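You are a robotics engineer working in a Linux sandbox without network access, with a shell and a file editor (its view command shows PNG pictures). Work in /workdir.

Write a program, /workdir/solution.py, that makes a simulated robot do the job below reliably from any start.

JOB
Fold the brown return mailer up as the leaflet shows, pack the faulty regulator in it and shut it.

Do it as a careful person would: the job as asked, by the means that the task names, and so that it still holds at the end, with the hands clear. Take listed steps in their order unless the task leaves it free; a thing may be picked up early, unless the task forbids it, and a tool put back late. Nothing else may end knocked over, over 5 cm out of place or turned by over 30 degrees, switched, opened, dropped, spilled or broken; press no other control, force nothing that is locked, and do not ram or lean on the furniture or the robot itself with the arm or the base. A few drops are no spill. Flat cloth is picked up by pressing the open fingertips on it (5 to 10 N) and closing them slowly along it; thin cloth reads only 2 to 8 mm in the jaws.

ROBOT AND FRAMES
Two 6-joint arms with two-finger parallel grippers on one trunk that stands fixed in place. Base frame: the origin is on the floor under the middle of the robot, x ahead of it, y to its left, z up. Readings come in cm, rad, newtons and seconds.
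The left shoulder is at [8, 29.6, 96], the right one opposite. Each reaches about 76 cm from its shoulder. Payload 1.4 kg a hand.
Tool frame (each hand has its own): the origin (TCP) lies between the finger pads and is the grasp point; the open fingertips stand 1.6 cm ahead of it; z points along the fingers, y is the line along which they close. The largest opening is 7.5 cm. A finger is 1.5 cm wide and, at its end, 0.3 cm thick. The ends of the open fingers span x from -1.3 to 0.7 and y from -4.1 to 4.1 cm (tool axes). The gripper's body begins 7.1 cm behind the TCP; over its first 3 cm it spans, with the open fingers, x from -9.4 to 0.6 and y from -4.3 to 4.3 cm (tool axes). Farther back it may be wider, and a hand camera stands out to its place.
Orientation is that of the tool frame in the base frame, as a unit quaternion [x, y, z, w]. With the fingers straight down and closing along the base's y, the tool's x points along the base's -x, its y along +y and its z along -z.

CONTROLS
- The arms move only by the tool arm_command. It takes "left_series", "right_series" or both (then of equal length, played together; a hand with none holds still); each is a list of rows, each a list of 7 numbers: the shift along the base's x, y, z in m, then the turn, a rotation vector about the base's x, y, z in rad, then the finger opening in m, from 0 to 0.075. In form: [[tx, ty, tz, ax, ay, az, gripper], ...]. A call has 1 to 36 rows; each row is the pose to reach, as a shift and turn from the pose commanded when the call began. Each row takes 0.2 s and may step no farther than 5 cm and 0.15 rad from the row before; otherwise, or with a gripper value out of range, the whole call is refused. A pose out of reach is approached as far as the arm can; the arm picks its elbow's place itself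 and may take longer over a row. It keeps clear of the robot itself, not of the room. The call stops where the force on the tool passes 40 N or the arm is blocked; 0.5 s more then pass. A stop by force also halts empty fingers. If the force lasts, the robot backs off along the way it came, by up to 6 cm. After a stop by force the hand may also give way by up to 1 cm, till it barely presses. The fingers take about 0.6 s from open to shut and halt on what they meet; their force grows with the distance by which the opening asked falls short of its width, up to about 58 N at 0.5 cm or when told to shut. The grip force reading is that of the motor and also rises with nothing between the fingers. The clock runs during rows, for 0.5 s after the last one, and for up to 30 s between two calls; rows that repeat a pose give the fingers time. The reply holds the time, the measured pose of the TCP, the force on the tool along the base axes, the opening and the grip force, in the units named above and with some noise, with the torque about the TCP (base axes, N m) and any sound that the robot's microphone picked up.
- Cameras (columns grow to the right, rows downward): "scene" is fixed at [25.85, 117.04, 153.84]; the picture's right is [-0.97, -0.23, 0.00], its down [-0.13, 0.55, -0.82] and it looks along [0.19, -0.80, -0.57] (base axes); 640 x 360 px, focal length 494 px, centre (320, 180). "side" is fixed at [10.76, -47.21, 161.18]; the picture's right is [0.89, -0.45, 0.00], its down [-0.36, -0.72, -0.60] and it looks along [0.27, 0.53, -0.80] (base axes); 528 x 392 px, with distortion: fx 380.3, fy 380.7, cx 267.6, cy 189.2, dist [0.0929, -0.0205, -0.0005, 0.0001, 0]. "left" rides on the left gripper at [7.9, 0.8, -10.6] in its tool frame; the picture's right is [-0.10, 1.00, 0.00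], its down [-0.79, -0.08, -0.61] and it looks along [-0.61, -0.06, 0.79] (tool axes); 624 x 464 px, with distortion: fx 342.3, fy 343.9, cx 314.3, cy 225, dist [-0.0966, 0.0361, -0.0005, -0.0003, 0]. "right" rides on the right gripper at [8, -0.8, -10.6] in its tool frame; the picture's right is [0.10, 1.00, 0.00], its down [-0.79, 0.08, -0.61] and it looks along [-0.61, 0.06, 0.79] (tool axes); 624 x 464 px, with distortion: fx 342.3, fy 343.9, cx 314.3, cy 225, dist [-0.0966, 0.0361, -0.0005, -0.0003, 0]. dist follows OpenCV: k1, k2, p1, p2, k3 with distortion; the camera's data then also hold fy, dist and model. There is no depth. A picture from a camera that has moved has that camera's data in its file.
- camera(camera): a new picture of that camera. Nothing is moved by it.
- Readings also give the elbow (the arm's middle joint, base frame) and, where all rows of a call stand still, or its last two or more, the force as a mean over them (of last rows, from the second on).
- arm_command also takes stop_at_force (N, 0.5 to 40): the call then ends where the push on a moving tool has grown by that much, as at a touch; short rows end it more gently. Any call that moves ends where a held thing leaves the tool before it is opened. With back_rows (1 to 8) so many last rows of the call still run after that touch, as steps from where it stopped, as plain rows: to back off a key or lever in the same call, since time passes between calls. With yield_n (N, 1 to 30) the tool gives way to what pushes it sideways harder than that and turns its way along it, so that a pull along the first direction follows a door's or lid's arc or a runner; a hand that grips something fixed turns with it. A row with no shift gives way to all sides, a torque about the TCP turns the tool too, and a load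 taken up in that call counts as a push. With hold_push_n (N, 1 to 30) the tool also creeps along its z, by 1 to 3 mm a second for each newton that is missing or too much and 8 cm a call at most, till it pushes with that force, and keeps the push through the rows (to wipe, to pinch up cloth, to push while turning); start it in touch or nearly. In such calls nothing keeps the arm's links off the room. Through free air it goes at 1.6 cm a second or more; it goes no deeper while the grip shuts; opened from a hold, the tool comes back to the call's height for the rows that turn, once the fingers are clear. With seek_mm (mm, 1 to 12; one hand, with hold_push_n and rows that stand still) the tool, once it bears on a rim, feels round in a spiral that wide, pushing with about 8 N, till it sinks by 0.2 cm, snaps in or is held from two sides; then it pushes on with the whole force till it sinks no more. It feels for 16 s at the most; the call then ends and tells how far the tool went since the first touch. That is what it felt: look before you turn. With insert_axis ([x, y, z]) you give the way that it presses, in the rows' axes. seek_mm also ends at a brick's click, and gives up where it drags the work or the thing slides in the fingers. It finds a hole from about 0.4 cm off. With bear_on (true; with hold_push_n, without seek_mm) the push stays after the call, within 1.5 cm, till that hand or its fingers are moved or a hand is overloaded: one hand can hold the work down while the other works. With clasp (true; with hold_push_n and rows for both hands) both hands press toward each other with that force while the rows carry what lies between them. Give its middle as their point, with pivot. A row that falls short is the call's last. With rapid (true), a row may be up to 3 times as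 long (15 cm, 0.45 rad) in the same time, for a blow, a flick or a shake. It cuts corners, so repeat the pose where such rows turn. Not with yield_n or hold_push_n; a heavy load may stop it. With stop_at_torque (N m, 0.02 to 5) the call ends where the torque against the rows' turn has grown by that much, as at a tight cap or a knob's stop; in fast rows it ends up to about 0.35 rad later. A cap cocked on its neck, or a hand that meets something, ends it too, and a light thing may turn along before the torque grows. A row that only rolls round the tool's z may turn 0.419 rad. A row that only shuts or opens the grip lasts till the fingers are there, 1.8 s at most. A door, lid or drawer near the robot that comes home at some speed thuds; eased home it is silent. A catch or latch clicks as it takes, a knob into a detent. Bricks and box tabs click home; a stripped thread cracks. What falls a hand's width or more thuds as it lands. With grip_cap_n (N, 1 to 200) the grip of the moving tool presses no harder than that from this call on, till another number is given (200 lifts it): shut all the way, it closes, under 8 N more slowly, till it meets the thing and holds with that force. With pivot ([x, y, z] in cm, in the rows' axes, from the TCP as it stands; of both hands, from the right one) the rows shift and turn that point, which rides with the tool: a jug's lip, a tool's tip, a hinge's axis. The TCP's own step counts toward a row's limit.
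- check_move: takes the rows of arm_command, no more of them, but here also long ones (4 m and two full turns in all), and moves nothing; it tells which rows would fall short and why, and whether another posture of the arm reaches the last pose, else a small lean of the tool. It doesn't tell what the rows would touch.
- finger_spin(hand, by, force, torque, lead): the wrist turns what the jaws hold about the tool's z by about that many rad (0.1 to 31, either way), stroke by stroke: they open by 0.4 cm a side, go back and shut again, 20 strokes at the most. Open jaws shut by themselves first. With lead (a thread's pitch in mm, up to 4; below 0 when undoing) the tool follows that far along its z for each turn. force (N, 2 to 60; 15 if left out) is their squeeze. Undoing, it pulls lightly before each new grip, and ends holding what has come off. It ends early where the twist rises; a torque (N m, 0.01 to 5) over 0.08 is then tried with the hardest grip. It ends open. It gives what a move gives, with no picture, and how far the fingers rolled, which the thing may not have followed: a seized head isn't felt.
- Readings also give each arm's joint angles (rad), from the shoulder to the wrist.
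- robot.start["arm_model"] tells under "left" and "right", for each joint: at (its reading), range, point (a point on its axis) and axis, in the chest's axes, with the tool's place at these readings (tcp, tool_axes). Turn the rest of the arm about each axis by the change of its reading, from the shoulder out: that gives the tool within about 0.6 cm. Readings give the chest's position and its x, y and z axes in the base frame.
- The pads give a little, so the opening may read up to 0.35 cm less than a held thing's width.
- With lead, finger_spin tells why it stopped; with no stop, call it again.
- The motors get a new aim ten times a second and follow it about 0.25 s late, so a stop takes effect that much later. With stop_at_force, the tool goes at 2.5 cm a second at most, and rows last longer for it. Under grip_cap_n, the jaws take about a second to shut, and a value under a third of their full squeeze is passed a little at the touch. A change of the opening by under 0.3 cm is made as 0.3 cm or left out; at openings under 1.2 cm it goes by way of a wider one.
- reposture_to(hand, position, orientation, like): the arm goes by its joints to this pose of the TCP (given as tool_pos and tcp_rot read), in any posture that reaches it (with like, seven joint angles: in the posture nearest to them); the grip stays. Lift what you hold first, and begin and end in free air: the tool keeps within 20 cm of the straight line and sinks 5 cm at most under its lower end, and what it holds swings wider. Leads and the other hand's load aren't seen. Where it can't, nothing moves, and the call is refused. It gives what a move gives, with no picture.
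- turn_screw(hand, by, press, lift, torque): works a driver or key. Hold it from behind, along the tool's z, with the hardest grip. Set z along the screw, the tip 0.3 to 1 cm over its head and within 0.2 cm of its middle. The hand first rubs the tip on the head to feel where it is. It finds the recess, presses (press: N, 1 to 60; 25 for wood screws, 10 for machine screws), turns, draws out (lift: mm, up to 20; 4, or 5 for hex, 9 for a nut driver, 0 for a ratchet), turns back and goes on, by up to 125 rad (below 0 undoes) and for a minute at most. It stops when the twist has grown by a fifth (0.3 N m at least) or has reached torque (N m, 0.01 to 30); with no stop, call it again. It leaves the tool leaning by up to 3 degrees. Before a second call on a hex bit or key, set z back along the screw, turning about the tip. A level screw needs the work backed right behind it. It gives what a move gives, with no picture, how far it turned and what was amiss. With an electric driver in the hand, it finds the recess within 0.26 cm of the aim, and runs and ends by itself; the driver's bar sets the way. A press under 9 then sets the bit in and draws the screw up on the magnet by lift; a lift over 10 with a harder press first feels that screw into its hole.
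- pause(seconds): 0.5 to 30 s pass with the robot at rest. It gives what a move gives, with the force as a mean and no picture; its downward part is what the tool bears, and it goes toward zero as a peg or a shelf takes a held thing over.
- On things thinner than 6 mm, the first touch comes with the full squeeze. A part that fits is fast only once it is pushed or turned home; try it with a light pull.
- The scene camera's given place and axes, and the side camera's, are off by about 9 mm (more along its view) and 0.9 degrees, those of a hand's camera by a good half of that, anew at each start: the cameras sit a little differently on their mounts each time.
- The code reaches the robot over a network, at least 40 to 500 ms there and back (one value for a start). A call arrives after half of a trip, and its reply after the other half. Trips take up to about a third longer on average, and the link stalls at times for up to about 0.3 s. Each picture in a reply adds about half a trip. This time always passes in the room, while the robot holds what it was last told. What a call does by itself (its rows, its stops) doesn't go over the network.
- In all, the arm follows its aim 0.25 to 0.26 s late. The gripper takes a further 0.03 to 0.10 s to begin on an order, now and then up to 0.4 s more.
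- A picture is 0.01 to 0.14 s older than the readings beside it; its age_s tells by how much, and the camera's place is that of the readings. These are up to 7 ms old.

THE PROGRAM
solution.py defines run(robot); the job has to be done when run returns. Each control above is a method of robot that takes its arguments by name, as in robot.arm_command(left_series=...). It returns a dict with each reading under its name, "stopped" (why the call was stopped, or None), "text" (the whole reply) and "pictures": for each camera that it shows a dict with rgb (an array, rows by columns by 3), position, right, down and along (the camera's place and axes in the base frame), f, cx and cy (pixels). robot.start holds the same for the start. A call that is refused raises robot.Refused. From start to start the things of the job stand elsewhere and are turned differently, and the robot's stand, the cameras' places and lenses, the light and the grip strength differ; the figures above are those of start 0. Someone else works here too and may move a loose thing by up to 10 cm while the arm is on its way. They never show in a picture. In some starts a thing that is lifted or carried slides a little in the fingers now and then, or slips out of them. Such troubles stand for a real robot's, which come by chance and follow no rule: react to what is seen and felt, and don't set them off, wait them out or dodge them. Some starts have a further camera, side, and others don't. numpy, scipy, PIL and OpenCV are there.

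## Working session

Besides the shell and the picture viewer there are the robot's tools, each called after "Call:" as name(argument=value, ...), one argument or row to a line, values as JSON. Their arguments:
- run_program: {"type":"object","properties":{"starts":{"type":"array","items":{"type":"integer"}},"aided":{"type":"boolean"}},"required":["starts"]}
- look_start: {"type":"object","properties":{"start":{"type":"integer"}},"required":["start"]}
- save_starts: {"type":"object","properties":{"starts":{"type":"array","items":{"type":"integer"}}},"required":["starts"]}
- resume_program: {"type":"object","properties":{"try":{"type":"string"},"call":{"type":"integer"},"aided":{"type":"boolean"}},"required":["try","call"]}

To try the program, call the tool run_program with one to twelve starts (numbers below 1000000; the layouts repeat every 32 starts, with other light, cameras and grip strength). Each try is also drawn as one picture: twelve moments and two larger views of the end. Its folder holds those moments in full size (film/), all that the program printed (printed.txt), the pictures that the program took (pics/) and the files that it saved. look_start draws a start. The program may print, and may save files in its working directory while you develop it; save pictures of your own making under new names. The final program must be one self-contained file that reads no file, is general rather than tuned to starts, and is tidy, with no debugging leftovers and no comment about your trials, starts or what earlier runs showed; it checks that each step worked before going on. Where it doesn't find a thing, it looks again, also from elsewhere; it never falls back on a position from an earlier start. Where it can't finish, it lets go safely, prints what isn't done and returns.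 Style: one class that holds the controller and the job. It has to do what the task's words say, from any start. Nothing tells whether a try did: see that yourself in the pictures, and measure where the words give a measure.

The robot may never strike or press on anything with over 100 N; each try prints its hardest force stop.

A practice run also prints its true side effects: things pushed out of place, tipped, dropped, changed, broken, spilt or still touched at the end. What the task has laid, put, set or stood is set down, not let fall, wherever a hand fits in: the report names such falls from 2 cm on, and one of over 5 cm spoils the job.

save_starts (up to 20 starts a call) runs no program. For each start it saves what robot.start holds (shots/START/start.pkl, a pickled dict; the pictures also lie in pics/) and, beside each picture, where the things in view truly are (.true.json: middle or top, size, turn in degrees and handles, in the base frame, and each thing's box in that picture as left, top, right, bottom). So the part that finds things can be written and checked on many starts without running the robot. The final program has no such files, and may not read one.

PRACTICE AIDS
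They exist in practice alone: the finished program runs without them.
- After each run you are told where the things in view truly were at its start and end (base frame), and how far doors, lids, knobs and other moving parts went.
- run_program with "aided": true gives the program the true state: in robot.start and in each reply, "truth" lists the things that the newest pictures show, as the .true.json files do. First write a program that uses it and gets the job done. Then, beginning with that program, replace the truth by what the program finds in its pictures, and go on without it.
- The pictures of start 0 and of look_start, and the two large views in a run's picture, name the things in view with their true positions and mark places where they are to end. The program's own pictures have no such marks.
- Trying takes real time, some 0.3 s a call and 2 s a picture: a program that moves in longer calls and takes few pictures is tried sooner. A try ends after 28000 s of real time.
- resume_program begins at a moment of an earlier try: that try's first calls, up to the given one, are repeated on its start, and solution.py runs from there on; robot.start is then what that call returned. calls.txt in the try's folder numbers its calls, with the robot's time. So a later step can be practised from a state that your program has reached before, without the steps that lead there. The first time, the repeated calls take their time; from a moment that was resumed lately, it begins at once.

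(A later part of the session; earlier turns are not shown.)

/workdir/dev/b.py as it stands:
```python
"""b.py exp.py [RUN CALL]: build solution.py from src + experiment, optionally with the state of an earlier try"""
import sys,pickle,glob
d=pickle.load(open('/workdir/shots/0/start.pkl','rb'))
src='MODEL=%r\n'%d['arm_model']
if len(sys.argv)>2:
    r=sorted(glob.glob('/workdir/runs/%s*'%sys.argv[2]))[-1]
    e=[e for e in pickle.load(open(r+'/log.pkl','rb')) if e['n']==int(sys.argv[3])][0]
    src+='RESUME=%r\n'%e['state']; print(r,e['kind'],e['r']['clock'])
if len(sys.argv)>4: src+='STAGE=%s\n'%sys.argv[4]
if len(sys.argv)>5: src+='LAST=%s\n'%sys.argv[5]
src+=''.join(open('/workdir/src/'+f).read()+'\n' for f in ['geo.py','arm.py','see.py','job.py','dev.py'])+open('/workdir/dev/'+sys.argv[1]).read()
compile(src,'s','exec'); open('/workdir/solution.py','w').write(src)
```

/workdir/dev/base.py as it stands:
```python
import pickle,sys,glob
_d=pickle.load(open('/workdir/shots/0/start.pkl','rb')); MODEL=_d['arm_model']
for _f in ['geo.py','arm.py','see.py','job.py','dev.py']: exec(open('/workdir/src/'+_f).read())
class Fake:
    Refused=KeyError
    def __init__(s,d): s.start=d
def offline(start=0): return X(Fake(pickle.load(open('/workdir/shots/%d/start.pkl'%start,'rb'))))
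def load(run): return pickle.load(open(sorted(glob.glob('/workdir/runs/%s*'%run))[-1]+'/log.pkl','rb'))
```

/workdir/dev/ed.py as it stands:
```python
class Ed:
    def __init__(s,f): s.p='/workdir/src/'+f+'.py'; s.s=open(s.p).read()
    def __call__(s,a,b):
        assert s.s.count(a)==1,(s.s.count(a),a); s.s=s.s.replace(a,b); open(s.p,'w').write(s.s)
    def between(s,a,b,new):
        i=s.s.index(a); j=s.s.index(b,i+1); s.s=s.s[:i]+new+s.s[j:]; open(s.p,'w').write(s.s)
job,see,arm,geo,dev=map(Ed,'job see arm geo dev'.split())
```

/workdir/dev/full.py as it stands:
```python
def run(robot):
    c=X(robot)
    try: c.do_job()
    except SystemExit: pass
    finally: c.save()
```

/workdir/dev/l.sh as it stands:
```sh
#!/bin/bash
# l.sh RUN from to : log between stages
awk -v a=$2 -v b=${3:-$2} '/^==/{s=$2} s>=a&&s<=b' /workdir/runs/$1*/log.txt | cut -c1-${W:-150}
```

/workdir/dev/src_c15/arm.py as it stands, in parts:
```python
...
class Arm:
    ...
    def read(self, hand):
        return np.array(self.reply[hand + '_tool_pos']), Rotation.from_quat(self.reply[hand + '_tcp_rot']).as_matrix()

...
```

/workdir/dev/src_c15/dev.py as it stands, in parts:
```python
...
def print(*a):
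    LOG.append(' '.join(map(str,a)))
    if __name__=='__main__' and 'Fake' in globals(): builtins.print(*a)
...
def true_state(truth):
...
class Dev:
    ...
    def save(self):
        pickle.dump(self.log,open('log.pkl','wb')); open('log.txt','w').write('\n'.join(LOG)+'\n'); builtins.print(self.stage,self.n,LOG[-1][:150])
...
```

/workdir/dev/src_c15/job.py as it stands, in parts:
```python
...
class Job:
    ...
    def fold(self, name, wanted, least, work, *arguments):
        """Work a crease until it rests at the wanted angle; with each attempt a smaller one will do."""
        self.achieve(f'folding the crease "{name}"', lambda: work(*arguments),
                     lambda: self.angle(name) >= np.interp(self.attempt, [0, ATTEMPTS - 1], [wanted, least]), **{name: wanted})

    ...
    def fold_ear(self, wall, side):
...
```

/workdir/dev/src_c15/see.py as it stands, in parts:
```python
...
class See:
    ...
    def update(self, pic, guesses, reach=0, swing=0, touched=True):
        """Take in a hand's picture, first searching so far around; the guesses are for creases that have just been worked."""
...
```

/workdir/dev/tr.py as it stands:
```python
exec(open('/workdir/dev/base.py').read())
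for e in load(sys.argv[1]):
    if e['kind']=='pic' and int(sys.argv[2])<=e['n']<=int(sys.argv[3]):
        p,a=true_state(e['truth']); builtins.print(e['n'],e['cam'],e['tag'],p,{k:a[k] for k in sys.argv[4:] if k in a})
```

View /workdir/dev/m.png

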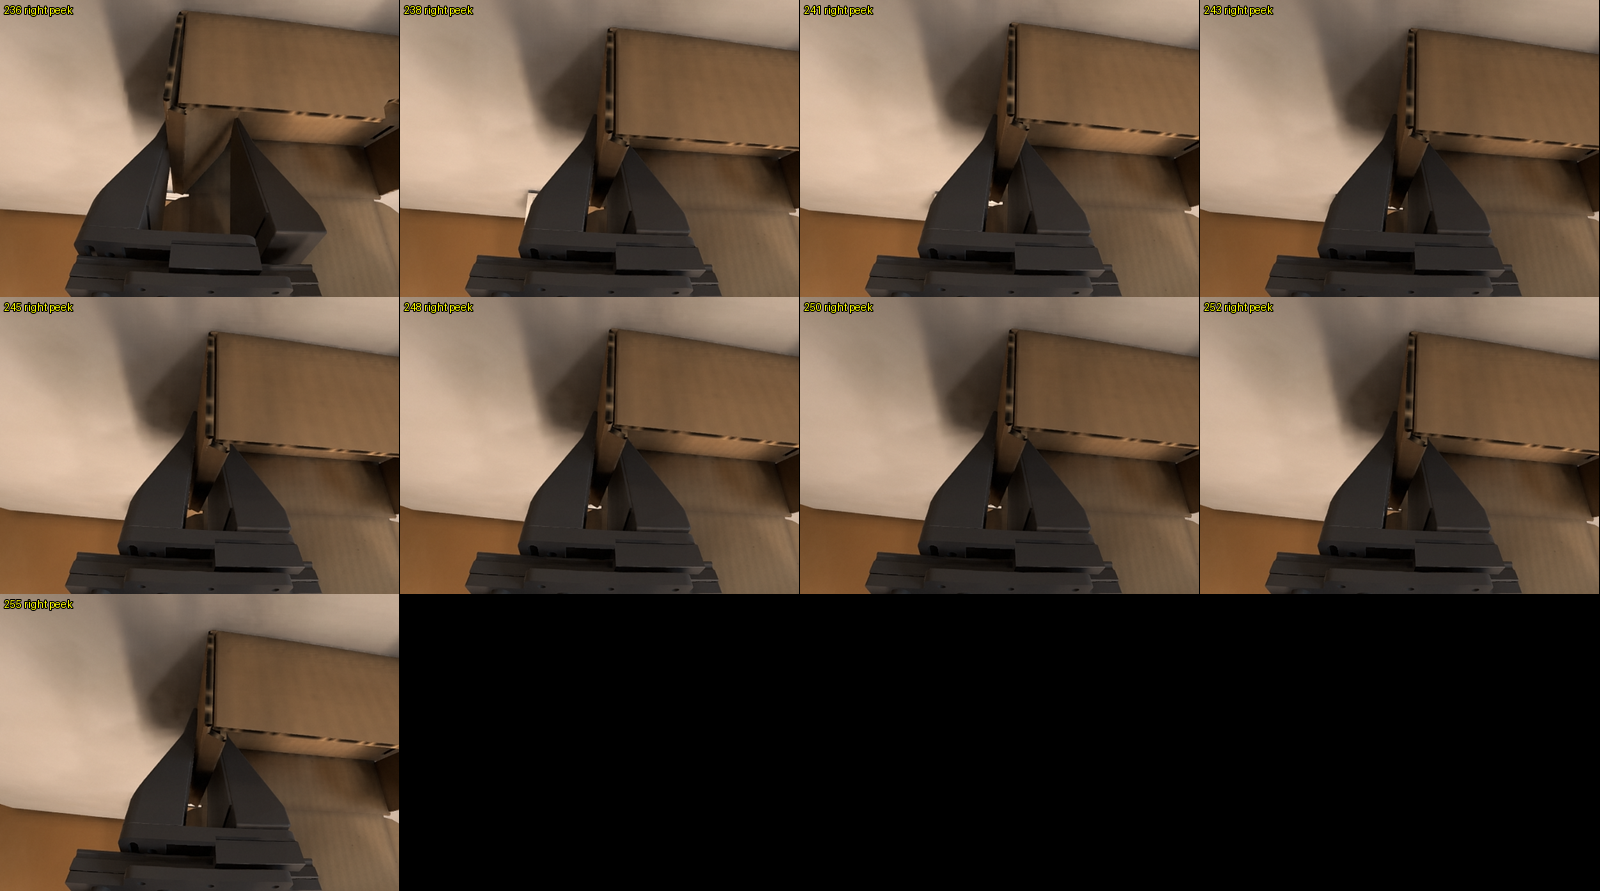

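```bash
cd /workdir && python3 dev/tr.py 115_start125 220 271 outerR topR innerR backearR frontearR back front 2>&1 | cut -c1-200; grep -h -A3 "tipped.*innerR" runs/1{0,1}*/log.txt runs/09*/log.txt 2>/dev/null | grep "peek r" | cut -c1-120 | head -40
```

```text
220 right  [ 44.     9.1   74.1  -87.14   0.  ] {'outerR': 0.3, 'backearR': 98.0, 'frontearR': 92.4, 'back': 76.8, 'front': 90.8}
223 right  [ 44.     9.1   74.1  -87.14   0.  ] {'topR': -0.0, 'innerR': -0.0, 'backearR': 97.9, 'frontearR': 92.4, 'back': 76.8, 'front': 90.8}
229 right  [ 44.     9.1   74.1  -87.14   0.  ] {'outerR': 0.2, 'topR': -0.0, 'innerR': -0.0, 'frontearR': 92.4, 'back': 89.5, 'front': 90.8}
232 scene peek [ 43.3  10.2  75.1 -87.    6. ] {'outerR': 0.2, 'topR': -0.0, 'innerR': -0.0, 'backearR': 97.9, 'frontearR': 92.4, 'back': 89.0, 'front': 90.6}
236 right peek [ 43.4   9.7  74.1 -86.5   0. ] {'outerR': 88.5, 'topR': 71.6, 'innerR': 70.2, 'backearR': 95.8, 'frontearR': 92.5, 'back': 88.4, 'front': 91.6}
238 right peek [ 43.4   9.6  74.1 -86.5   0. ] {'outerR': 90.0, 'topR': 68.7, 'innerR': 111.3, 'backearR': 89.6, 'frontearR': 89.6, 'back': 88.3, 'front': 91.6}
241 right peek [ 43.3    9.    74.1  -87.71   0.  ] {'outerR': 90.1, 'topR': 67.9, 'innerR': 112.1, 'backearR': 89.6, 'frontearR': 89.6, 'back': 88.1, 'front': 91.6}
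243 right peek [ 43.3    9.    74.1  -87.71   0.  ] {'outerR': 90.1, 'topR': 67.9, 'innerR': 112.0, 'backearR': 89.6, 'frontearR': 89.6, 'back': 88.1, 'front': 91.6}
245 right peek [ 43.3    9.    74.1  -87.71   0.  ] {'outerR': 90.1, 'topR': 67.6, 'innerR': 112.3, 'backearR': 89.6, 'frontearR': 89.6, 'back': 87.9, 'front': 91.6}
248 right peek [ 43.4    8.5   74.1  -88.28   0.  ] {'outerR': 90.4, 'topR': 64.0, 'innerR': 115.7, 'backearR': 89.9, 'frontearR': 89.9, 'back': 87.3, 'front': 91.1}
250 right peek [ 43.4    8.5   74.1  -88.28   0.  ] {'outerR': 90.4, 'topR': 64.3, 'innerR': 115.4, 'backearR': 90.0, 'frontearR': 89.9, 'back': 87.3, 'front': 91.1}
252 right peek [ 43.4    8.5   74.1  -88.28   0.  ] {'outerR': 90.4, 'topR': 64.9, 'innerR': 114.9, 'backearR': 90.0, 'frontearR': 89.9, 'back': 87.3, 'front': 91.1}
255 right peek [ 43.5    8.5   74.2  -88.28   0.  ] {'outerR': 90.4, 'topR': 62.5, 'innerR': 117.2, 'backearR': 89.8, 'frontearR': 89.8, 'back': 86.9, 'front': 91.0}
257 right peek [ 43.5    8.5   74.1  -88.28   0.  ] {'outerR': 90.4, 'topR': 62.6, 'innerR': 117.1, 'backearR': 89.9, 'frontearR': 89.8, 'back': 86.9, 'front': 90.9}
259 right peek [ 43.5    8.5   74.1  -88.28   0.  ] {'outerR': 90.4, 'topR': 63.1, 'innerR': 116.6, 'backearR': 89.9, 'frontearR': 89.9, 'back': 86.9, 'front': 90.8}
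262 right peek [ 43.6    8.6   74.1  -87.71   0.  ] {'outerR': 90.4, 'topR': 62.9, 'innerR': 116.9, 'backearR': 89.8, 'frontearR': 89.8, 'back': 86.4, 'front': 90.7}
264 right peek [ 43.6    8.6   74.1  -87.71   0.  ] {'outerR': 90.4, 'topR': 62.9, 'innerR': 116.8, 'backearR': 89.8, 'frontearR': 89.8, 'back': 86.4, 'front': 90.7}
266 right peek [ 43.6    8.6   74.1  -87.71   0.  ] {'outerR': 90.4, 'topR': 63.2, 'innerR': 116.5, 'backearR': 89.9, 'frontearR': 89.9, 'back': 86.4, 'front': 90.6}
270 right  [ 43.6    8.6   74.1  -87.71   0.  ] {'innerR': 69.9, 'backearR': 88.8, 'frontearR': 89.2, 'back': 86.3, 'front': 90.8}
#236 peek r  outerR 88 topR 72 innerR 70 F [ 1.08 -2.32  1.7 ] w 3.74
#238 peek r  topR 69 innerR 111 frontearR 90 backearR 90 F [-1.78  1.28  0.1 ] w 0.85
#241 peek r   F [-0.23  0.73  9.8 ] w 0.92
```

```bash
cd /workdir && cat dev/base.py | head -40; cat > dev/ri.py <<'E'
import sys,glob,pickle,os
sys.path.insert(0,'/workdir/dev')
exec(open('/workdir/dev/base.py').read())
for d in sorted(glob.glob('/workdir/runs/*')):
    n=int(os.path.basename(d)[:3])
    if n<int(sys.argv[1]) or not os.path.exists(d+'/log.txt') or 'peek' not in open(d+'/log.txt').read(): continue
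    L=pickle.load(open(d+'/log.pkl','rb'))
    P=[e for e in L if e['kind']=='pic' and 'roll_in' in e['stack'] and e['tag']=='peek' and e['cam']!='scene']
    out=[];last=None
    for e in P:
        pose,ang=true_state(e['truth']); s=e['cam'][0].upper()
        if last is None or e['n']-last>8 or s!=ls: out.append([os.path.basename(d),e['n'],s]); 
        last=e['n']; ls=s
        if len(out[-1])<6: out[-1].append('(%s)'%' '.join('%3.0f'%ang.get(k,-1) for k in ('outer'+s,'top'+s,'inner'+s,'frontear'+s,'backear'+s,'front','back')))
    for o in out: print(*o)
E
python3 dev/ri.py 70 2>&1 | cut -c1-200 | tail -70
```

```text
import pickle,sys,glob
_d=pickle.load(open('/workdir/shots/0/start.pkl','rb')); MODEL=_d['arm_model']
for _f in ['geo.py','arm.py','see.py','job.py','dev.py']: exec(open('/workdir/src/'+_f).read())
class Fake:
    Refused=KeyError
    def __init__(s,d): s.start=d
def offline(start=0): return X(Fake(pickle.load(open('/workdir/shots/%d/start.pkl'%start,'rb'))))
def load(run): return pickle.load(open(sorted(glob.glob('/workdir/runs/%s*'%run))[-1]+'/log.pkl','rb'))
073_start11 202 R ( 89  98  38  90  90  89  91) ( 90  70 110  90  90  89  91) ( 90  70 110  90  90  89  89)
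073_start11 243 L ( 90  99  40  95  90  91  89) ( 90  74 106  90  90  91  89) ( 90  80 100  90  90  90  89)
073_start12 200 R ( 90  99  39  91  90  89  91) ( 90  70 110  90  90  89  91) ( 90  80 100  90  90  89  91)
073_start12 229 L ( 90  98  43  95  90  91  90) ( 90  74 107  90  90  91  90) ( 90  80 100  90  90  91  90)
073_start13 172 R ( 90  99  36  90  90  90  90) ( 90  78 102  90  90  90  90)
073_start13 199 L ( 90  98  42  95  90  91  90) ( 90  70 110  90  90  91  90) ( 90  80 100  90  90  91  90)
073_start14 192 R ( 89  98  40  90  89  90  91) ( 90  76 105  90  90  89  91)
073_start14 219 L ( 89  98  40  92  90  91  90) ( 90  68 112  90  90  91  90) ( 90  80 100  90  90  91  90)
073_start15 262 R ( 90  98  36  92  90  90  91) ( 89  87  78  89  90  90  91) ( 90  70 108  90  90  91  90)
073_start15 305 R ( 90  79 100  90  90  91  90) ( 90  80 100  90  90  91  90)
073_start15 332 L ( 89  98  40  93  90  91  90) ( 90  76 104  90  90  91  89) ( 90  80 100  90  90  91  89)
073_start16 244 R ( 88  98  39  89  89  89  91) ( 90  70 110  90  90  89  90) ( 90  81 100  90  90  89  89)
073_start16 273 L ( 89  98  37  92  90  90  89) ( 90  73 108  90  90  90  89) ( 90  79 101  90  90  90  89)
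083_start17 220 R ( 89  98  38  92  90  91  90) ( 90  71 109  90  90  91  90) ( 90  79 101  90  90  91  90)
083_start17 253 L ( 89  98  38  94  90  91  90) ( 90  70 110  90  90  91  90) ( 90  80 100  90  90  91  90)
083_start18 209 R ( 89  98  38  90  90  91  91) ( 90  69 111  90  90  91  90) ( 90  70 110  90  90  91  89)
083_start18 240 L ( 90  99  38  92  90  91  89) ( 90  70 110  90  90  91  89) ( 90  81 100  90  90  91  89)
083_start19 202 R ( 89  98  40  91  89  90  90)
083_start20 192 R ( 88  76  64  93  90  89  82) ( 90  68 111  90  90  89  83) ( 90  70 110  90  90  89  83)
083_start20 233 L ( 89  98  39  92  89  91  88) ( 90  72 108  90  90  91  88) ( 90  78 102  90  90  90  88)
083_start23 204 R ( 90  99  42  90  90  90  91) ( 90  70 110  90  90  90  91)
083_start23 231 L ( 90  99  40  96  90  91  90) ( 90  70 110  90  90  91  90) ( 90  80 100  90  90  91  90)
084_start19 192 R ( 90  98  41  92  90  90  91) ( 90  69 111  90  90  90  91) ( 90  78 103  90  90  91  90)
084_start19 223 L ( 90  99  38  96  90  91  90) ( 90  70 108  90  90  91  90) ( 90  69 109  90  90  91  90)
084_start22 202 R ( 90  98  40  91  90  89  90) ( 90  72 108  90  90  89  90)
084_start22 229 L ( 89  98  40  94  90  91  89) ( 90  70 110  90  90  91  89) ( 90  81 100  90  90  91  89)
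084_start24 172 R ( 90  99  38  90  90  90  90) ( 90  71 109  90  90  90  90) ( 90  71 109  90  90  90  89)
084_start24 206 L ( 89  98  42  93  89  91  88) ( 90  74 107  90  90  91  88) ( 90  80 100  90  90  91  89)
084_start25 202 R ( 90  98  44  92  92  90  91) ( 90  77 103  90  90  90  91)
084_start25 229 L ( 90  99  39  95  90  91  90) ( 90  70 108  90  90  91  90) ( 90  76 105  90  90  91  90)
084_start26 227 R ( 89  98  41  90  92  90  91) ( 90  73 107  90  90  90  90) ( 90  80 101  90  90  90  90)
084_start26 258 L ( 90  99  41  94  90  90  90) ( 90  69 111  90  90  90  90) ( 90  73 107  90  90  90  90)
084_start7 182 R ( 90  72  68  90  90  90  83) ( 90  69 111  90  90  90  84) ( 90  68 112  90  90  90  83)
084_start7 225 R ( 89  57  89  90  90  90  90) ( 90  68 112  90  90  90  89) ( 90  67 113  90  90  90  87)
084_start7 268 R ( 89  53  90  89  89  90  90) ( 90  69 111  90  90  90  89) ( 90  68 112  90  90  90  88)
084_start7 311 R ( 88  54  90  89  89  90  90) ( 90  67 113  90  90  91  89) ( 90  67 113  90  90  91  89)
085_start7 209 R ( 90  98  39  90  90  90  86)
085_start7 219 R ( 90  70 110  90  90  90  86) ( 90  81  99  90  90  90  88)
086_start27 288 R ( 90  99  38  90  90  90  90) ( 90  72 108  90  90  90  90) ( 90  73 107  90  90  90  88)
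086_start27 327 L ( 90  99  40  96  92  91  89) ( 90  69 111  90  90  91  89) ( 90  74 106  90  90  91  89)
086_start28 244 R ( 90  98  40  90  90  91  90) ( 90  70 110  90  90  91  90) ( 90  71 109  90  90  91  90)
086_start28 283 L ( 90  99  39  95  90  91  90) ( 90  71 109  90  90  91  90) ( 90  79 102  90  90  91  90)
086_start29 253 R ( 89  98  41  92  92  91  91) ( 90  69 111  90  90  91  91) ( 90  80 101  90  90  91  91)
086_start29 287 L ( 89  98  42  91  90  91  91) ( 90  70 110  90  90  91  91) ( 90  79 101  90  90  90  91)
086_start30 264 R ( 90  98  42  93  90  90  91) ( 90  69 111  90  90  90  91) ( 90  80 100  90  90  90  91)
086_start30 298 L ( 90  99  41  95  90  90  91) ( 90  75 105  90  90  90  91) ( 90  80 100  90  90  90  90)
086_start7 232 R ( 90  98  41  91  90  89  91) ( 90  69 111  90  90  89  90) ( 90  80 100  90  90  90  90)
086_start7 266 L ( 89  98  40  94  90  91  90) ( 90  70 110  90  90  91  90) ( 90  81 100  90  90  91  90)
094_start34 268 R ( 90  99  38  90  90  89  89) ( 90  69 111  90  90  89  89) ( 90  70 110  90  90  89  89)
094_start34 307 L ( 90  98  42  92  90  91  89) ( 90  70 110  90  90  91  89) ( 90  80 100  90  90  91  89)
094_start46 256 R ( 90  99  38  90  90  90  90) ( 90  70 110  90  90  90  90) ( 90  79 101  90  90  90  88)
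094_start46 292 L ( 90  98  39  95  90  91  89) ( 90  77 104  90  90  90  89) ( 90  80 101  90  90  90  89)
094_start47 290 R ( 90  99  35  92  90  90  91) ( 89  81  87  89  90  90  91) ( 90  70 106  90  90  92  91)
094_start47 336 R ( 86  63  82  89  89  92  92) ( 90  70 109  90  90  92  91) ( 90  70 109  90  90  92  91)
094_start47 382 R ( 86  63  82  89  89  92  92) ( 90  70 108  90  90  92  91) ( 90  69 109  90  90  92  91)
094_start47 428 R ( 86  66  78  89  89  92  91) ( 90  69 110  90  90  92  91) ( 90  70 109  90  90  92  91)
094_start52 264 R ( 90  99  37  90  90  89  90) ( 90  79 101  90  90  89  90)
094_start52 296 L ( 90  98  38  95  90  91  90) ( 90  70 107  90  90  91  90) ( 90  72 108  90  90  91  90)
094_start55 256 R ( 90  99  37  90  90  91  90) ( 90  70 111  90  90  91  90) ( 90  80 100  90  90  91  90)
094_start55 290 L ( 90  99  38  94  90  90  90) ( 90  69 111  90  90  90  90) ( 90  81 100  90  90  90  90)
094_start63 256 R ( 88  98  41  91  91  90  90) ( 90  69 111  90  90  90  90) ( 90  73 107  90  90  90  90)
094_start63 292 L ( 89  98  40  92  90  91  90) ( 90  69 111  90  90  90  90) ( 90  80 100  90  90  91  90)
097_start47 290 R ( 90  99  36  90  90  89  90) ( 90  73 107  90  90  89  90)
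115_start125 236 R ( 88  72  70  92  96  92  88) ( 90  69 111  90  90  92  88) ( 90  68 112  90  90  92  88)
```

```bash
cd /workdir && W=200 bash dev/l.sh 114_start125 5 9; cat > dev/ea.py <<'E'
import sys,glob,pickle,os
exec(open('/workdir/dev/base.py').read())
for d in sorted(glob.glob('/workdir/runs/*')):
    n=int(os.path.basename(d)[:3])
    if n<int(sys.argv[1]) or not os.path.exists(d+'/log.pkl'): continue
    L=pickle.load(open(d+'/log.pkl','rb'))
    T={};out=[]
    for e in L:
        if e['kind']!='pic' or not e['truth']: continue
        pose,ang=true_state(e['truth']); T.update(ang)
        if 'tilt_peek' in e['stack']:
            s='R' if T.get('outerR',0)<20 and not out else 'L'
            k=sum(1 for f in L if f['n']>e['n'] and f['n']<e['n']+40 and f['kind']=='move' and 'roll_in' in f['stack'][:3] and f['n']<min([g['n'] for g in L if g['n']>e['n'] and 'release' in g['stack'] or g['n']>e['n'] and 'press_ridge' in g['stack']]+[9999]))
            out.append('%s fe %3.0f be %3.0f f %4.1f b %4.1f calls %2d'%(s,T.get('frontear'+s,-1),T.get('backear'+s,-1),T.get('front',-1),T.get('back',-1),k))
    if out: print(os.path.basename(d),' | '.join(out))
E
python3 dev/ea.py 95 | cut -c1-150
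```

```text
== 5 folding the crease "back" 103
  goal [39.5  15.    0.05] [42.   11.   -1.47] edge 22.5
#106 l (39.5 15.4 4) err(0.4 1.5 2.5)  |  466/0 80%177 s6 
#109 r (39.4 15.7 3) err(0.3 1.8 2.2)  |  1178/9 98%173 s3 
#120 l (39.4 15.6 4) err(0.2 1.8 2.9) back 57 lid 13 | back=57 lid=13 tuck=18 722/32 92%296 s2 f0.55
== 6 folding the crease "back" 120
#123 l (39.3 15.6 3) err(0.1 1.8 2.3)  |  190/0 94%46 s1 
#126 r (39.4 15.8 4) err(0.2 2.0 2.5)  |  771/5 95%186 s3 
#136 l (39.8 15.7 4) err(0.6 1.8 2.1) back 91 lid -1 tuck 14 backearL -26 backearR -26 | back=90 lid=0 tuck=13 backearL=-27 backearR=-26 520/25 96%329 s4 f0.63
== 7 folding the crease "front" 136
#139 l (39.9 15.7 4) err(0.7 1.8 2.4)  |  500/3 95%220 s1 
   pinch 0.2
   plan right front tilt 4 margin 0.64 gap -1.9 19 27
#143 r (39.6 15.5 4) err(0.3 2.0 1.9)  |  551/6 97%202 s4 
   plan right front tilt 0 margin 0.66 gap -1.9 19 27
   pinch 0.54
#154 r (39.6 16.1 4) err(0.5 1.6 2.1) front 57 back 83 backearL -23 | front=57 608/0 95%174 s8 
== 8 folding the crease "frontearR" 154
#158 l (39.2 16.2 4) err(0.1 1.7 2.3)  |  828/3 89%191 s3 
   pinch 0.2
#164 r (42.2 11.3 -84) err(0.1 2.0 2.2) front 90 |  686/1 88%210 s3 f0.35
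#167 r (42.6 11.4 -83) err(0.5 2.1 2.9)  |  453/8 95%296 s8 
#172 r (42.5 11.4 -84) err(0.5 2.1 2.2) frontearR 92 backearR -23 | frontearR=91 992/14 90%346 s6 
== 9 folding the crease "backearR" 172
#175 r (42.9 11.6 -83) err(0.9 2.3 2.6)  |  554/19 89%161 s4 
#180 r (42.4 11.2 -85) err(0.6 2.1 2.5) back 76 backearR 98 | back=76 backearR=101 1202/12 86%254 s13 
108_start108 R fe  94 be  90 f 89.3 b 91.0 calls  7 | L fe  98 be  88 f 89.7 b 88.7 calls  7
108_start109 R fe  91 be  89 f 89.2 b 91.4 calls  6 | L fe  99 be  88 f 89.9 b 88.3 calls  6
108_start110 R fe  91 be  88 f 89.7 b 89.5 calls  5 | L fe  97 be  86 f 90.1 b 88.4 calls  8
108_start111 R fe  92 be  88 f 88.5 b 89.1 calls  9 | L fe  99 be  88 f 89.7 b 88.8 calls  6
108_start112 R fe  89 be  86 f 89.0 b 90.6 calls  9 | L fe  98 be  85 f 90.1 b 89.4 calls  6
108_start134 R fe  92 be  89 f 89.9 b 90.0 calls  5 | L fe  96 be  90 f 90.2 b 88.3 calls  5
109_start119 R fe  90 be  88 f 89.4 b 90.4 calls  6 | L fe  99 be  89 f 90.0 b 89.1 calls  7
109_start122 R fe  92 be  88 f 89.1 b 89.9 calls  7 | L fe  97 be  87 f 89.9 b 88.2 calls  5
109_start126 R fe  94 be  88 f 89.0 b 91.0 calls  6 | L fe  99 be  88 f 89.8 b 90.4 calls  8
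109_start130 R fe  91 be  86 f 90.2 b 91.4 calls  7 | L fe  98 be  86 f 89.8 b 90.0 calls  6
109_start140 R fe  91 be  89 f 89.8 b 90.6 calls  7 | L fe  99 be  88 f 90.0 b 89.7 calls  6
109_start143 R fe  93 be  90 f 88.8 b 91.6 calls  6 | L fe  99 be  87 f 90.1 b 88.3 calls  6
113_start113 R fe  95 be  90 f 89.7 b 91.6 calls  6 | L fe  98 be  86 f 89.9 b 90.3 calls  7
113_start114 R fe  94 be  91 f 89.0 b 90.6 calls  5 | L fe  96 be  88 f 90.2 b 88.5 calls  5
113_start115 R fe  94 be  90 f 91.0 b 90.6 calls 10 | L fe  98 be  88 f 90.2 b 88.7 calls  7
113_start116 R fe  90 be  88 f 88.8 b 91.3 calls  5 | L fe  96 be  88 f 89.6 b 90.6 calls  6
113_start117 R fe  90 be  90 f 90.1 b 89.7 calls  6 | L fe  98 be  89 f 90.2 b 88.3 calls  6
113_start118 R fe  92 be  89 f 89.6 b 90.3 calls  6 | L fe  99 be  88 f 90.2 b 89.2 calls  8
114_start120 R fe  89 be  86 f 89.4 b 90.0 calls  6 | L fe  98 be  88 f 90.0 b 88.2 calls  7
114_start121 R fe  92 be  91 f 89.8 b 90.0 calls 15 | L fe  98 be  89 f 90.1 b 88.3 calls  6
114_start123 R fe  92 be  88 f 90.3 b 89.7 calls  6 | L fe  98 be  88 f 89.9 b 88.9 calls  5
114_start124 R fe  92 be  86 f 89.9 b 89.9 calls  6 | L fe  99 be  85 f 90.1 b 89.3 calls  7
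114_start125 R fe  92 be  98 f 90.3 b 89.6 calls 20
114_start127 R fe  90 be  93 f 88.7 b 92.0 calls  5 | L fe  98 be  89 f 89.8 b 90.2 calls  6
115_start125 R fe  92 be  98 f 90.6 b 89.0 calls 20
```

```bash
cd /workdir && cat > /tmp/e.py <<'E'
exec(open('/workdir/dev/ed.py').read())
job("""                for wall in ('front', 'back'):
                    self.fold(wall + 'ear' + side, 80, 65, self.fold_ear, wall, side)
""","""                self.fold('frontear' + side, 80, 65, self.fold_ear, 'front', side, 152)
                self.fold('backear' + side, 79, 65, self.fold_ear, 'back', side, 144)
""")
job("""    def fold_ear(self, wall, side):
""","""    def fold_ear(self, wall, side, peak):
        \"\"\"Push an ear past square, so that it rests about square; one that rests farther in is in the side wall's way.\"\"\"
""")
job("np.linspace(rest, 152 + 3 * self.attempt, 14)","np.linspace(rest, peak + 4 * self.attempt, 14)")
E
python3 /tmp/e.py && python3 dev/b.py full.py 114_start125 172 9 13
```

```text
/workdir/runs/114_start125 pic 405.1
```

Call:
resume_program(
  try="114_start125",
  call=172,
  aided=true,
)

```text
start 125: the program ran to its end; ended at 1024 s after 286 calls; force stops 0; side effects: none; picture: runs/116_start125/film.png
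truly, at the start (base frame, cm): brown return mailer middle [39.6, 9.9, 74.1], turned -59.0 degrees; faulty regulator middle [42.8, -28.1, 76.0], turned -89.0 degrees; brown return mailer inside top [39.9, 10.1, 74.3], turned -59.0 degrees; brown return mailer front wall middle [32.5, 5.6, 74.1], turned to 0.0 degrees (shut 90.0, open 0.0); brown return mailer left front ear middle [26.6, 15.4, 74.1], turned to -0.0 degrees (shut 90.0, open 0.0); brown return mailer left outer wall middle [33.4, 20.1, 74.1], turned to -0.0 degrees (shut 90.0, open 0.0); brown return mailer left wall top middle [31.8, 22.7, 74.1], turned to 0.0 degrees (shut 90.0, open 0.0); regulator tray middle [42.8, -27.7, 74.7], turned -89.0 degrees; brown return mailer left inner wall middle [30.3, 25.2, 74.1], turned to 0.0 degrees (shut 90.0, open 0.0); brown return mailer right front ear middle [38.5, -4.2, 74.1], turned to -0.0 degrees (shut 90.0, open 0.0); brown return mailer left back ear middle [40.6, 23.9, 74.1], turned to 0.0 degrees (shut 90.0, open 0.0); brown return mailer back wall middle [46.7, 14.2, 74.1], turned to -0.0 degrees (shut 90.0, open 0.0); brown return mailer right outer wall middle [45.8, -0.4, 74.1], turned to -0.0 degrees (shut 90.0, open 0.0); brown return mailer right inner wall middle [48.9, -5.5, 74.1], turned to 0.0 degrees (shut 90.0, open 0.0); brown return mailer right wall top middle [47.3, -3.0, 74.1], turned to 0.0 degrees (shut 90.0, open 0.0); brown return mailer right back ear middle [52.5, 4.3, 74.1], turned to 0.0 degrees (shut 90.0, open 0.0)
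truly, at the end (base frame, cm): brown return mailer middle [43.3, 8.2, 74.1], turned -92.0 degrees; faulty regulator middle [42.8, -28.1, 76.0], turned -89.0 degrees; brown return mailer inside top [43.7, 8.2, 74.3], turned -92.0 degrees; regulator tray middle [42.8, -27.7, 74.7], turned -89.0 degrees; brown return mailer left inner wall middle [43.9, 26.1, 74.2], turned to -0.0 degrees (shut 90.0, open 0.0); brown return mailer left wall top middle [43.8, 23.2, 74.2], turned to -0.0 degrees (shut 90.0, open 0.0); brown return mailer left front ear middle [38.7, 17.1, 77.6], turned to 96.6 degrees (shut 90.0, open 0.0); brown return mailer left lid wing middle [49.8, 18.1, 85.1], turned to 0.1 degrees (shut 90.0, open 0.0); brown return mailer left outer wall middle [43.7, 20.2, 74.2], turned to 0.7 degrees (shut 90.0, open 0.0); brown return mailer left back ear middle [46.9, 17.4, 76.8], turned to 83.7 degrees (shut 90.0, open 0.0); brown return mailer front wall middle [36.2, 8.5, 76.4], turned to 57.9 degrees (shut 90.0, open 0.0); brown return mailer tuck flap middle [49.1, 8.0, 92.6], turned to 15.9 degrees (shut 90.0, open 0.0)
truly, parts that move: brown return mailer front wall turns from 90 (shut) to 0 (open) degrees: 0 at the start, 0 to 98.3 on the way, 57.9 at the end; brown return mailer left front ear turns from 90 (shut) to 0 (open) degrees: -0 at the start, -0 to 163.3 on the way, 96.6 at the end; brown return mailer left outer wall turns from 90 (shut) to 0 (open) degrees: -0 at the start, -0 to 6 on the way, 0.7 at the end; brown return mailer left wall top turns from 90 (shut) to 0 (open) degrees: 0 at the start, 0 to 0 on the way, -0 at the end; brown return mailer left inner wall turns from 90 (shut) to 0 (open) degrees: 0 at the start, 0 to 0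 on the way, -0 at the end; brown return mailer right front ear turns from 90 (shut) to 0 (open) degrees: -0 at the start, -0 to 156 on the way, 89.1 at the end; brown return mailer left back ear turns from 90 (shut) to 0 (open) degrees: 0 at the start, -48.5 to 142.3 on the way, 83.7 at the end; brown return mailer back wall turns from 90 (shut) to 0 (open) degrees: -0 at the start, -0.1 to 151.7 on the way, 87.4 at the end
12 458 #457 l (43.7 10.4 -89) err(0.4 2.2 2.9) front 58 | front=59 innerR!(68)=87 955/21 92%295 s7
```

```bash
cd /workdir && cut -c1-170 runs/116_start125/log.txt
```

```text
== 9 folding the crease "backearR" 172
#175 r (42.9 11.6 -83) err(0.9 2.3 2.7)  |  537/24 89%159 s4 
#178 peek r  back 76 backearR 150 F [ 0.43  1.96 -2.4 ] w 0.0
#181 r (42.6 11.4 -83) err(0.6 2.1 2.6) backearR 89 | back=76 backearR=91 1171/11 87%275 s7 
== 10 folding the crease "frontearL" 181
#184 l (43.1 11.4 -85) err(0.1 2.0 2.6) front 57 | front=58 1256/30 93%180 s7 
#188 r (43.3 11.5 -85) err(0.3 2.1 2.4)  |  621/32 91%156 s1 
   pinch 0.24
#193 l (43.4 11.6 -85) err(0.2 2.0 2.8) front 89 |  756/23 87%290 s5 f0.46
#196 l (43.8 11.6 -85) err(0.6 2.0 2.4)  |  388/4 92%302 s6 
#199 peek l  frontearL 163 F [-0.67  4.07 -1.8 ] w 0.0
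#202 l (43.7 11.5 -85) err(0.5 1.9 2.9) frontearL 97 | frontearL=96 848/14 92%370 s6 
== 11 folding the crease "backearL" 202
#205 l (43.5 11.5 -85) err(0.3 1.9 2.7)  |  533/10 90%179 s2 
#208 peek l  backearL 142 F [-1.66  0.55 -0.3 ] w 0.0
#211 l (43.7 11.5 -85) err(0.5 1.9 2.8) backearL 84 | back=78 backearL=85 954/14 93%286 s3 
== 12 rolling in a side wall 211
#214 r (44.4 11.6 -83) err(0.1 2.0 2.6) front 57 | front=58 1254/26 78%241 s8 
#218 l (44.5 11.7 -83) err(0.2 2.1 2.8)  |  517/36 94%189 s7 
   pinch 0.2
#223 r (42.6 11.1 -84) err(0.5 2.0 2.4) front 90 back 79 |  628/4 85%241 s7 f0.31
#226 r (42.9 11.2 -84) err(0.8 2.1 2.7)  |  241/4 86%174 s8 
#232 r (42.9 11.3 -84) err(0.8 2.2 2.8) back 90 |  490/11 91%234 s10 
   tipped 6.0 {'innerR': 77.1}
#239 peek r  back 87 outerR 88 topR 74 innerR 68 F [ 0.53 -0.66  1.9 ] w 3.74
#241 peek r  topR 68 innerR 112 frontearR 90 F [-4.51  3.81  0.9 ] w 0.88
#244 peek r   F [ 2.38 -3.98 11.5 ] w 0.85
#246 peek r   F [-0.27 -1.58 21.5 ] w 0.85
#248 peek r   F [ 0.98 -3.93 27.7 ] w 0.85
#251 peek r  topR 65 innerR 115 F [-0.71  1.79 11.  ] w 0.85
#253 peek r   F [ 3.67 -5.03 20.  ] w 0.85
#255 peek r   F [ 3.52 -6.42 26.7 ] w 0.85
#258 peek r   F [ 0.47  0.65 10.8 ] w 0.88
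#260 peek r   F [ 0.95 -1.41 11.8 ] w 0.92
#262 peek r   F [-0.17  1.23 11.5 ] w 0.92
#265 peek r  back 84 F [ 0.76 -0.39  5.9 ] w 0.88
#267 peek r   F [ 2.27 -3.17 16.5 ] w 0.88
#269 peek r   F [ 0.74 -2.4  17.3 ] w 0.92
#273 r (41.9 10.7 -86) err(0.7 2.3 2.2) innerR 70 | outerR=52 topR=31 innerR!(70)=84 513/5 79%233 s2 f0.34
   not yet rolling in a side wall [52, 31, 84]
#276 r (41.8 10.5 -86) err(0.6 2.1 2.0) topR 43 | topR!(43)=31 innerR!(70)=83 246/5 92%135 s2 
#282 r (41.8 10.6 -85) err(0.6 2.2 2.6) back 91 outerR 52 | topR!(43)=33 innerR!(70)=80 463/7 88%146 s5 
#285 peek r  outerR 89 topR 51 innerR 93 F [ 1.62 -1.04  1.6 ] w 3.67
#287 peek r  topR 66 innerR 114 F [-3.32  3.4  -2.2 ] w 0.88
#290 peek r  topR 64 F [ 2.43 -2.11  6.7 ] w 0.85
#292 peek r   F [-0.6  -1.15 18.7 ] w 0.88
#294 peek r   F [ 1.45 -4.14 25.4 ] w 0.88
#297 peek r   F [-2.92  3.36  8.5 ] w 0.85
#299 peek r   F [ 2.92 -3.46 16.7 ] w 0.85
#301 peek r   F [ 2.22 -4.51 26.1 ] w 0.85
#304 peek r   F [-1.85  3.07  7.3 ] w 0.88
#306 peek r   F [ 1.   -2.39 13.1 ] w 0.92
#308 peek r  topR 68 F [ 1.07 -2.7  12.6 ] w 0.92
#311 peek r tilt 1 back 88 topR 65 F [-0.3   0.03  2.2 ] w 0.88
#313 peek r   F [-1.14  1.9  11.9 ] w 0.88
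#315 peek r   F [ 0.83 -2.08 16.8 ] w 0.92
#319 r (41.7 10.6 -86) err(0.6 2.4 2.2) innerR 70 | outerR=53 topR=29 innerR!(70)=86 452/9 80%238 s1 f0.39
   not yet rolling in a side wall [53, 29, 86]
#323 l (42.8 10.4 -87) err(0.4 2.2 2.8) front 58 | front=59 innerR!(68)=85 952/19 92%299 s15 
#327 l (42.9 10.3 -87) err(0.5 2.1 2.9) topR 42 | outerR=52 topR!(42)=34 innerR!(68)=77 759/19 82%414 s8 f0.58
#331 r (42.9 10.2 -88) err(0.5 2.0 2.2) outerR 52 | outerR=53 topR!(42)=31 innerR!(68)=82 528/23 82%317 s1 f0.53
#335 l (42.8 10.2 -87) err(0.4 2.0 2.8)  | innerR!(68)=81 571/28 85%207 s5 
   pinch 0.2
#340 r (42.2 11.0 -85) err(0.6 2.0 2.2) front 90 back 86 | innerR!(68)=82 620/1 82%200 s5 f0.34
#343 r (42.1 11.2 -86) err(0.5 2.2 2.0)  | topR!(42)=32 innerR!(68)=80 242/2 92%135 s3 
#349 r (42.2 11.2 -85) err(0.6 2.2 2.5) back 92 | topR!(42)=33 innerR!(68)=78 458/7 90%142 s6 
#352 peek r  outerR 88 topR 52 innerR 93 F [ 1.56 -0.55  1.9 ] w 3.71
#354 peek r  outerR 90 topR 66 innerR 114 F [-1.17  2.52 -1.4 ] w 0.85
#357 peek r  back 89 F [0.41 0.06 2.5 ] w 0.88
#359 peek r   F [-0.32 -0.17 11.6 ] w 0.92
#361 peek r   F [ 3.61 -3.25 12.3 ] w 0.92
#364 peek r   F [ 4.81 -4.37 11.  ] w 0.88
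#366 peek r   F [ 1.44 -1.74 15.8 ] w 0.88
#368 peek r   F [ 0.32 -0.83 15.5 ] w 0.92
#371 peek r   F [-0.41  2.05  8.3 ] w 0.85
#373 peek r   F [ 3.18 -4.72 18.3 ] w 0.85
#375 peek r   F [ 3.35 -5.03 27.6 ] w 0.85
#378 peek r   F [-0.83  1.89 10.1 ] w 0.85
#380 peek r   F [ 2.21 -4.32 20.7 ] w 0.85
#382 peek r   F [ 1.53 -4.06 28.4 ] w 0.85
#386 r (42.1 11.2 -85) err(0.8 2.5 2.3) innerR 70 | outerR=52 topR=28 innerR!(70)=87 461/9 77%241 s2 f0.36
   not yet rolling in a side wall [52, 28, 87]
#390 l (42.8 11.0 -87) err(0.4 2.1 2.9) front 58 back 86 | front=59 innerR!(68)=86 980/23 90%291 s12 
#394 l (42.8 10.9 -87) err(0.4 2.0 2.8) topR 42 | outerR=54 topR!(42)=27 innerR!(68)=81 804/32 86%404 s4 f0.67
#398 r (43.1 10.9 -88) err(0.7 2.0 2.2) outerR 52 | outerR=53 topR!(42)=29 innerR!(68)=84 526/25 84%333 s1 f0.55
#402 l (42.8 10.9 -87) err(0.4 2.0 2.8)  | innerR!(68)=83 575/28 87%202 s6 
   pinch 0.2
#407 r (43.0 10.9 -88) err(0.6 2.1 2.2) front 90 | innerR!(68)=84 630/2 83%208 s4 f0.28
#410 r (42.9 11.0 -88) err(0.5 2.2 1.8)  | topR!(42)=29 innerR!(68)=83 240/3 91%125 s2 
#416 r (43.1 11.0 -87) err(0.7 2.2 2.6) back 92 | topR!(42)=31 innerR!(68)=80 454/7 88%142 s4 
#419 peek r  outerR 89 topR 52 innerR 92 F [0.83 0.66 1.4 ] w 3.71
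#421 peek r  topR 66 innerR 114 F [-3.33  3.85  0.9 ] w 0.88
#424 peek r   F [ 3.21 -2.15  7.7 ] w 0.92
#426 peek r   F [0.12 0.49 8.5 ] w 0.92
#428 peek r   F [-1.18  0.45  7.9 ] w 0.92
#431 peek r   F [0.18 1.69 8.7 ] w 0.88
#433 peek r   F [ 3.33 -3.75 18.2 ] w 0.92
#435 peek r   F [ 1.05 -3.25 16.9 ] w 0.92
#438 peek r  back 89 topR 64 innerR 116 F [ 4.02 -1.88  9.1 ] w 0.88
#440 peek r   F [ 0.69 -0.13 18.8 ] w 0.88
#442 peek r   F [ 3.62 -4.17 26.6 ] w 0.88
#445 peek r   F [ 4.45 -5.61 10.9 ] w 0.85
#447 peek r   F [ 0.35 -1.22 20.5 ] w 0.85
#449 peek r   F [ 4.45 -5.61 26.7 ] w 0.88
#453 r (43.1 10.7 -88) err(0.8 2.4 2.1) innerR 70 | outerR=52 topR=27 innerR!(70)=88 462/9 80%253 s1 f0.40
   not yet rolling in a side wall [52, 27, 88]
Not done: rolling in a side wall, and all that comes after it.
#457 l (43.7 10.4 -89) err(0.4 2.2 2.9) front 58 | front=59 innerR!(68)=87 955/21 92%295 s7 
```

```bash
cd /workdir && python3 dev/tr.py 116_start125 226 246 outerR topR innerR backearR frontearR back front lid wingR 2>&1 | cut -c1-220; python3 - <<'E'
exec(open('/workdir/dev/base.py').read())
from PIL import Image
a=[e for e in load('116_start125') if e['n']==239][0]
b=[e for e in load('094_start63') if e['n']==256][0]
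im=Image.new('RGB',(1500,900))
for i,e in enumerate((a,b)):
    im.paste(Image.fromarray(e['pic']['rgb']).crop((200,0,450,300)).resize((750,900),Image.LANCZOS),(750*i,0))
    print(true_state(e['truth']))
im.save('/workdir/dev/m.png')
for t in a['truth']:
    if 'right' in t['name'] or 'front' in t['name']: print({k:v for k,v in t.items() if k not in('box',)})
E
```

```text
226 right  [ 42.1    9.1   74.1  -86.57   0.  ] {'innerR': 0.0, 'backearR': 88.9, 'frontearR': 92.4, 'back': 79.2, 'front': 90.0, 'lid': 0.2, 'wingR': 0.3}
232 right  [ 42.1    9.1   74.2  -86.57   0.  ] {'outerR': 0.3, 'topR': -0.0, 'innerR': -0.0, 'backearR': 88.8, 'frontearR': 92.4, 'back': 90.1, 'front': 90.1, 'lid': 0.2}
235 scene peek [ 41.1  10.   75.1 -87.    6. ] {'outerR': 0.3, 'topR': -0.0, 'innerR': -0.0, 'backearR': 88.8, 'frontearR': 92.4, 'back': 89.7, 'front': 90.3, 'lid': 0.2}
239 right peek [ 41.2   9.5  74.1 -86.    0. ] {'outerR': 88.2, 'topR': 73.6, 'innerR': 68.1, 'backearR': 89.3, 'frontearR': 92.4, 'back': 87.0, 'front': 91.6, 'lid': 0.1, 'wingR': 0.3}
241 right peek [ 41.2   9.5  74.1 -86.    0. ] {'outerR': 90.1, 'topR': 67.8, 'innerR': 112.2, 'backearR': 89.6, 'frontearR': 89.6, 'back': 86.1, 'front': 91.6, 'lid': 0.2, 'wingR': 0.3}
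244 right peek [ 41.1    9.    74.1  -87.14   0.  ] {'outerR': 90.1, 'topR': 66.7, 'innerR': 113.2, 'backearR': 89.7, 'frontearR': 89.7, 'back': 85.8, 'front': 91.6, 'lid': 0.2, 'wingR': 0.3}
246 right peek [ 41.1    9.    74.1  -87.14   0.  ] {'outerR': 90.2, 'topR': 66.8, 'innerR': 113.1, 'backearR': 89.7, 'frontearR': 89.7, 'back': 85.8, 'front': 91.5, 'lid': 0.2, 'wingR': 0.3}
(array([ 41.2,   9.5,  74.1, -86. ,   0. ]), {'innerR': 68.1, 'outerR': 88.2, 'topR': 73.6, 'frontearR': 92.4, 'backearR': 89.3, 'front': 91.6, 'frontearL': 97.0, 'wingR': 0.3, 'back': 87.0, 'outerL': 0.9, 'backearL': 84.1, 'lid': 0.1, 'topL': 0.0})
(array([ 44.8 ,  12.1 ,  74.1 , -81.95,   0.  ]), {'innerR': 40.9, 'topR': 98.0, 'outerR': 88.5, 'frontearR': 90.7, 'front': 89.9, 'backearR': 91.4, 'frontearL': 98.8, 'wingR': 0.3, 'backearL': 87.5, 'outerL': 1.0, 'back': 90.4, 'lid': -0.1, 'topL': 0.2})
{'name': 'brown return mailer right inner wall', 'centre': [41.7, 2.3, 77.7], 'handles': [[41.6, 3.5, 76.3]], 'moves': 'turns', 'axis': [-1.0, -0.07, 0.0], 'pivot': [41.8, 0.7, 79.7], 'now': 68.1, 'shut_open': [90.0, 0.0]}
{'name': 'brown return mailer right outer wall', 'centre': [41.9, 0.1, 76.8], 'moves': 'turns', 'axis': [-1.0, -0.07, 0.0], 'pivot': [41.9, 0.2, 74.1], 'now': 88.2, 'shut_open': [90.0, 0.0]}
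{'name': 'brown return mailer right wall top', 'centre': [41.9, 0.4, 79.6], 'moves': 'turns', 'axis': [-1.0, -0.07, 0.0], 'pivot': [41.9, 0.0, 79.4], 'now': 73.6, 'shut_open': [90.0, 0.0]}
{'name': 'brown return mailer right front ear', 'centre': [38.7, 0.4, 76.6], 'handles': [[40.7, 0.6, 76.2]], 'moves': 'turns', 'axis': [0.03, 0.0, 1.0], 'pivot': [36.3, 0.1, 76.9], 'now': 92.4, 'shut_open': [90.0, 0.0]}
{'name': 'brown return mailer right back ear', 'centre': [45.1, 0.7, 76.8], 'handles': [[43.2, 0.6, 76.5]], 'moves': 'turns', 'axis': [-0.05, 0.0, -1.0], 'pivot': [47.6, 0.9, 76.9], 'now': 89.3, 'shut_open': [90.0, 0.0]}
{'name': 'brown return mailer front wall', 'centre': [35.6, 9.1, 76.8], 'moves': 'turns', 'axis': [-0.07, 1.0, 0.0], 'pivot': [35.6, 9.1, 74.1], 'now': 91.6, 'shut_open': [90.0, 0.0]}
{'name': 'brown return mailer left front ear', 'centre': [37.5, 17.9, 76.6], 'handles': [[39.4, 17.8, 76.2]], 'moves': 'turns', 'axis': [-0.03, 0.0, -1.0], 'pivot': [35.0, 18.1, 76.9], 'now': 97.0, 'shut_open': [90.0, 0.0]}
{'name': 'brown return mailer right lid wing', 'centre': [48.1, -0.2, 85.1], 'handles': [[48.3, -1.8, 86.3]], 'moves': 'turns', 'axis': [-0.05, 0.0, -1.0], 'pivot': [48.0, 1.8, 84.8], 'now': 0.3, 'shut_open': [90.0, 0.0]}
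```

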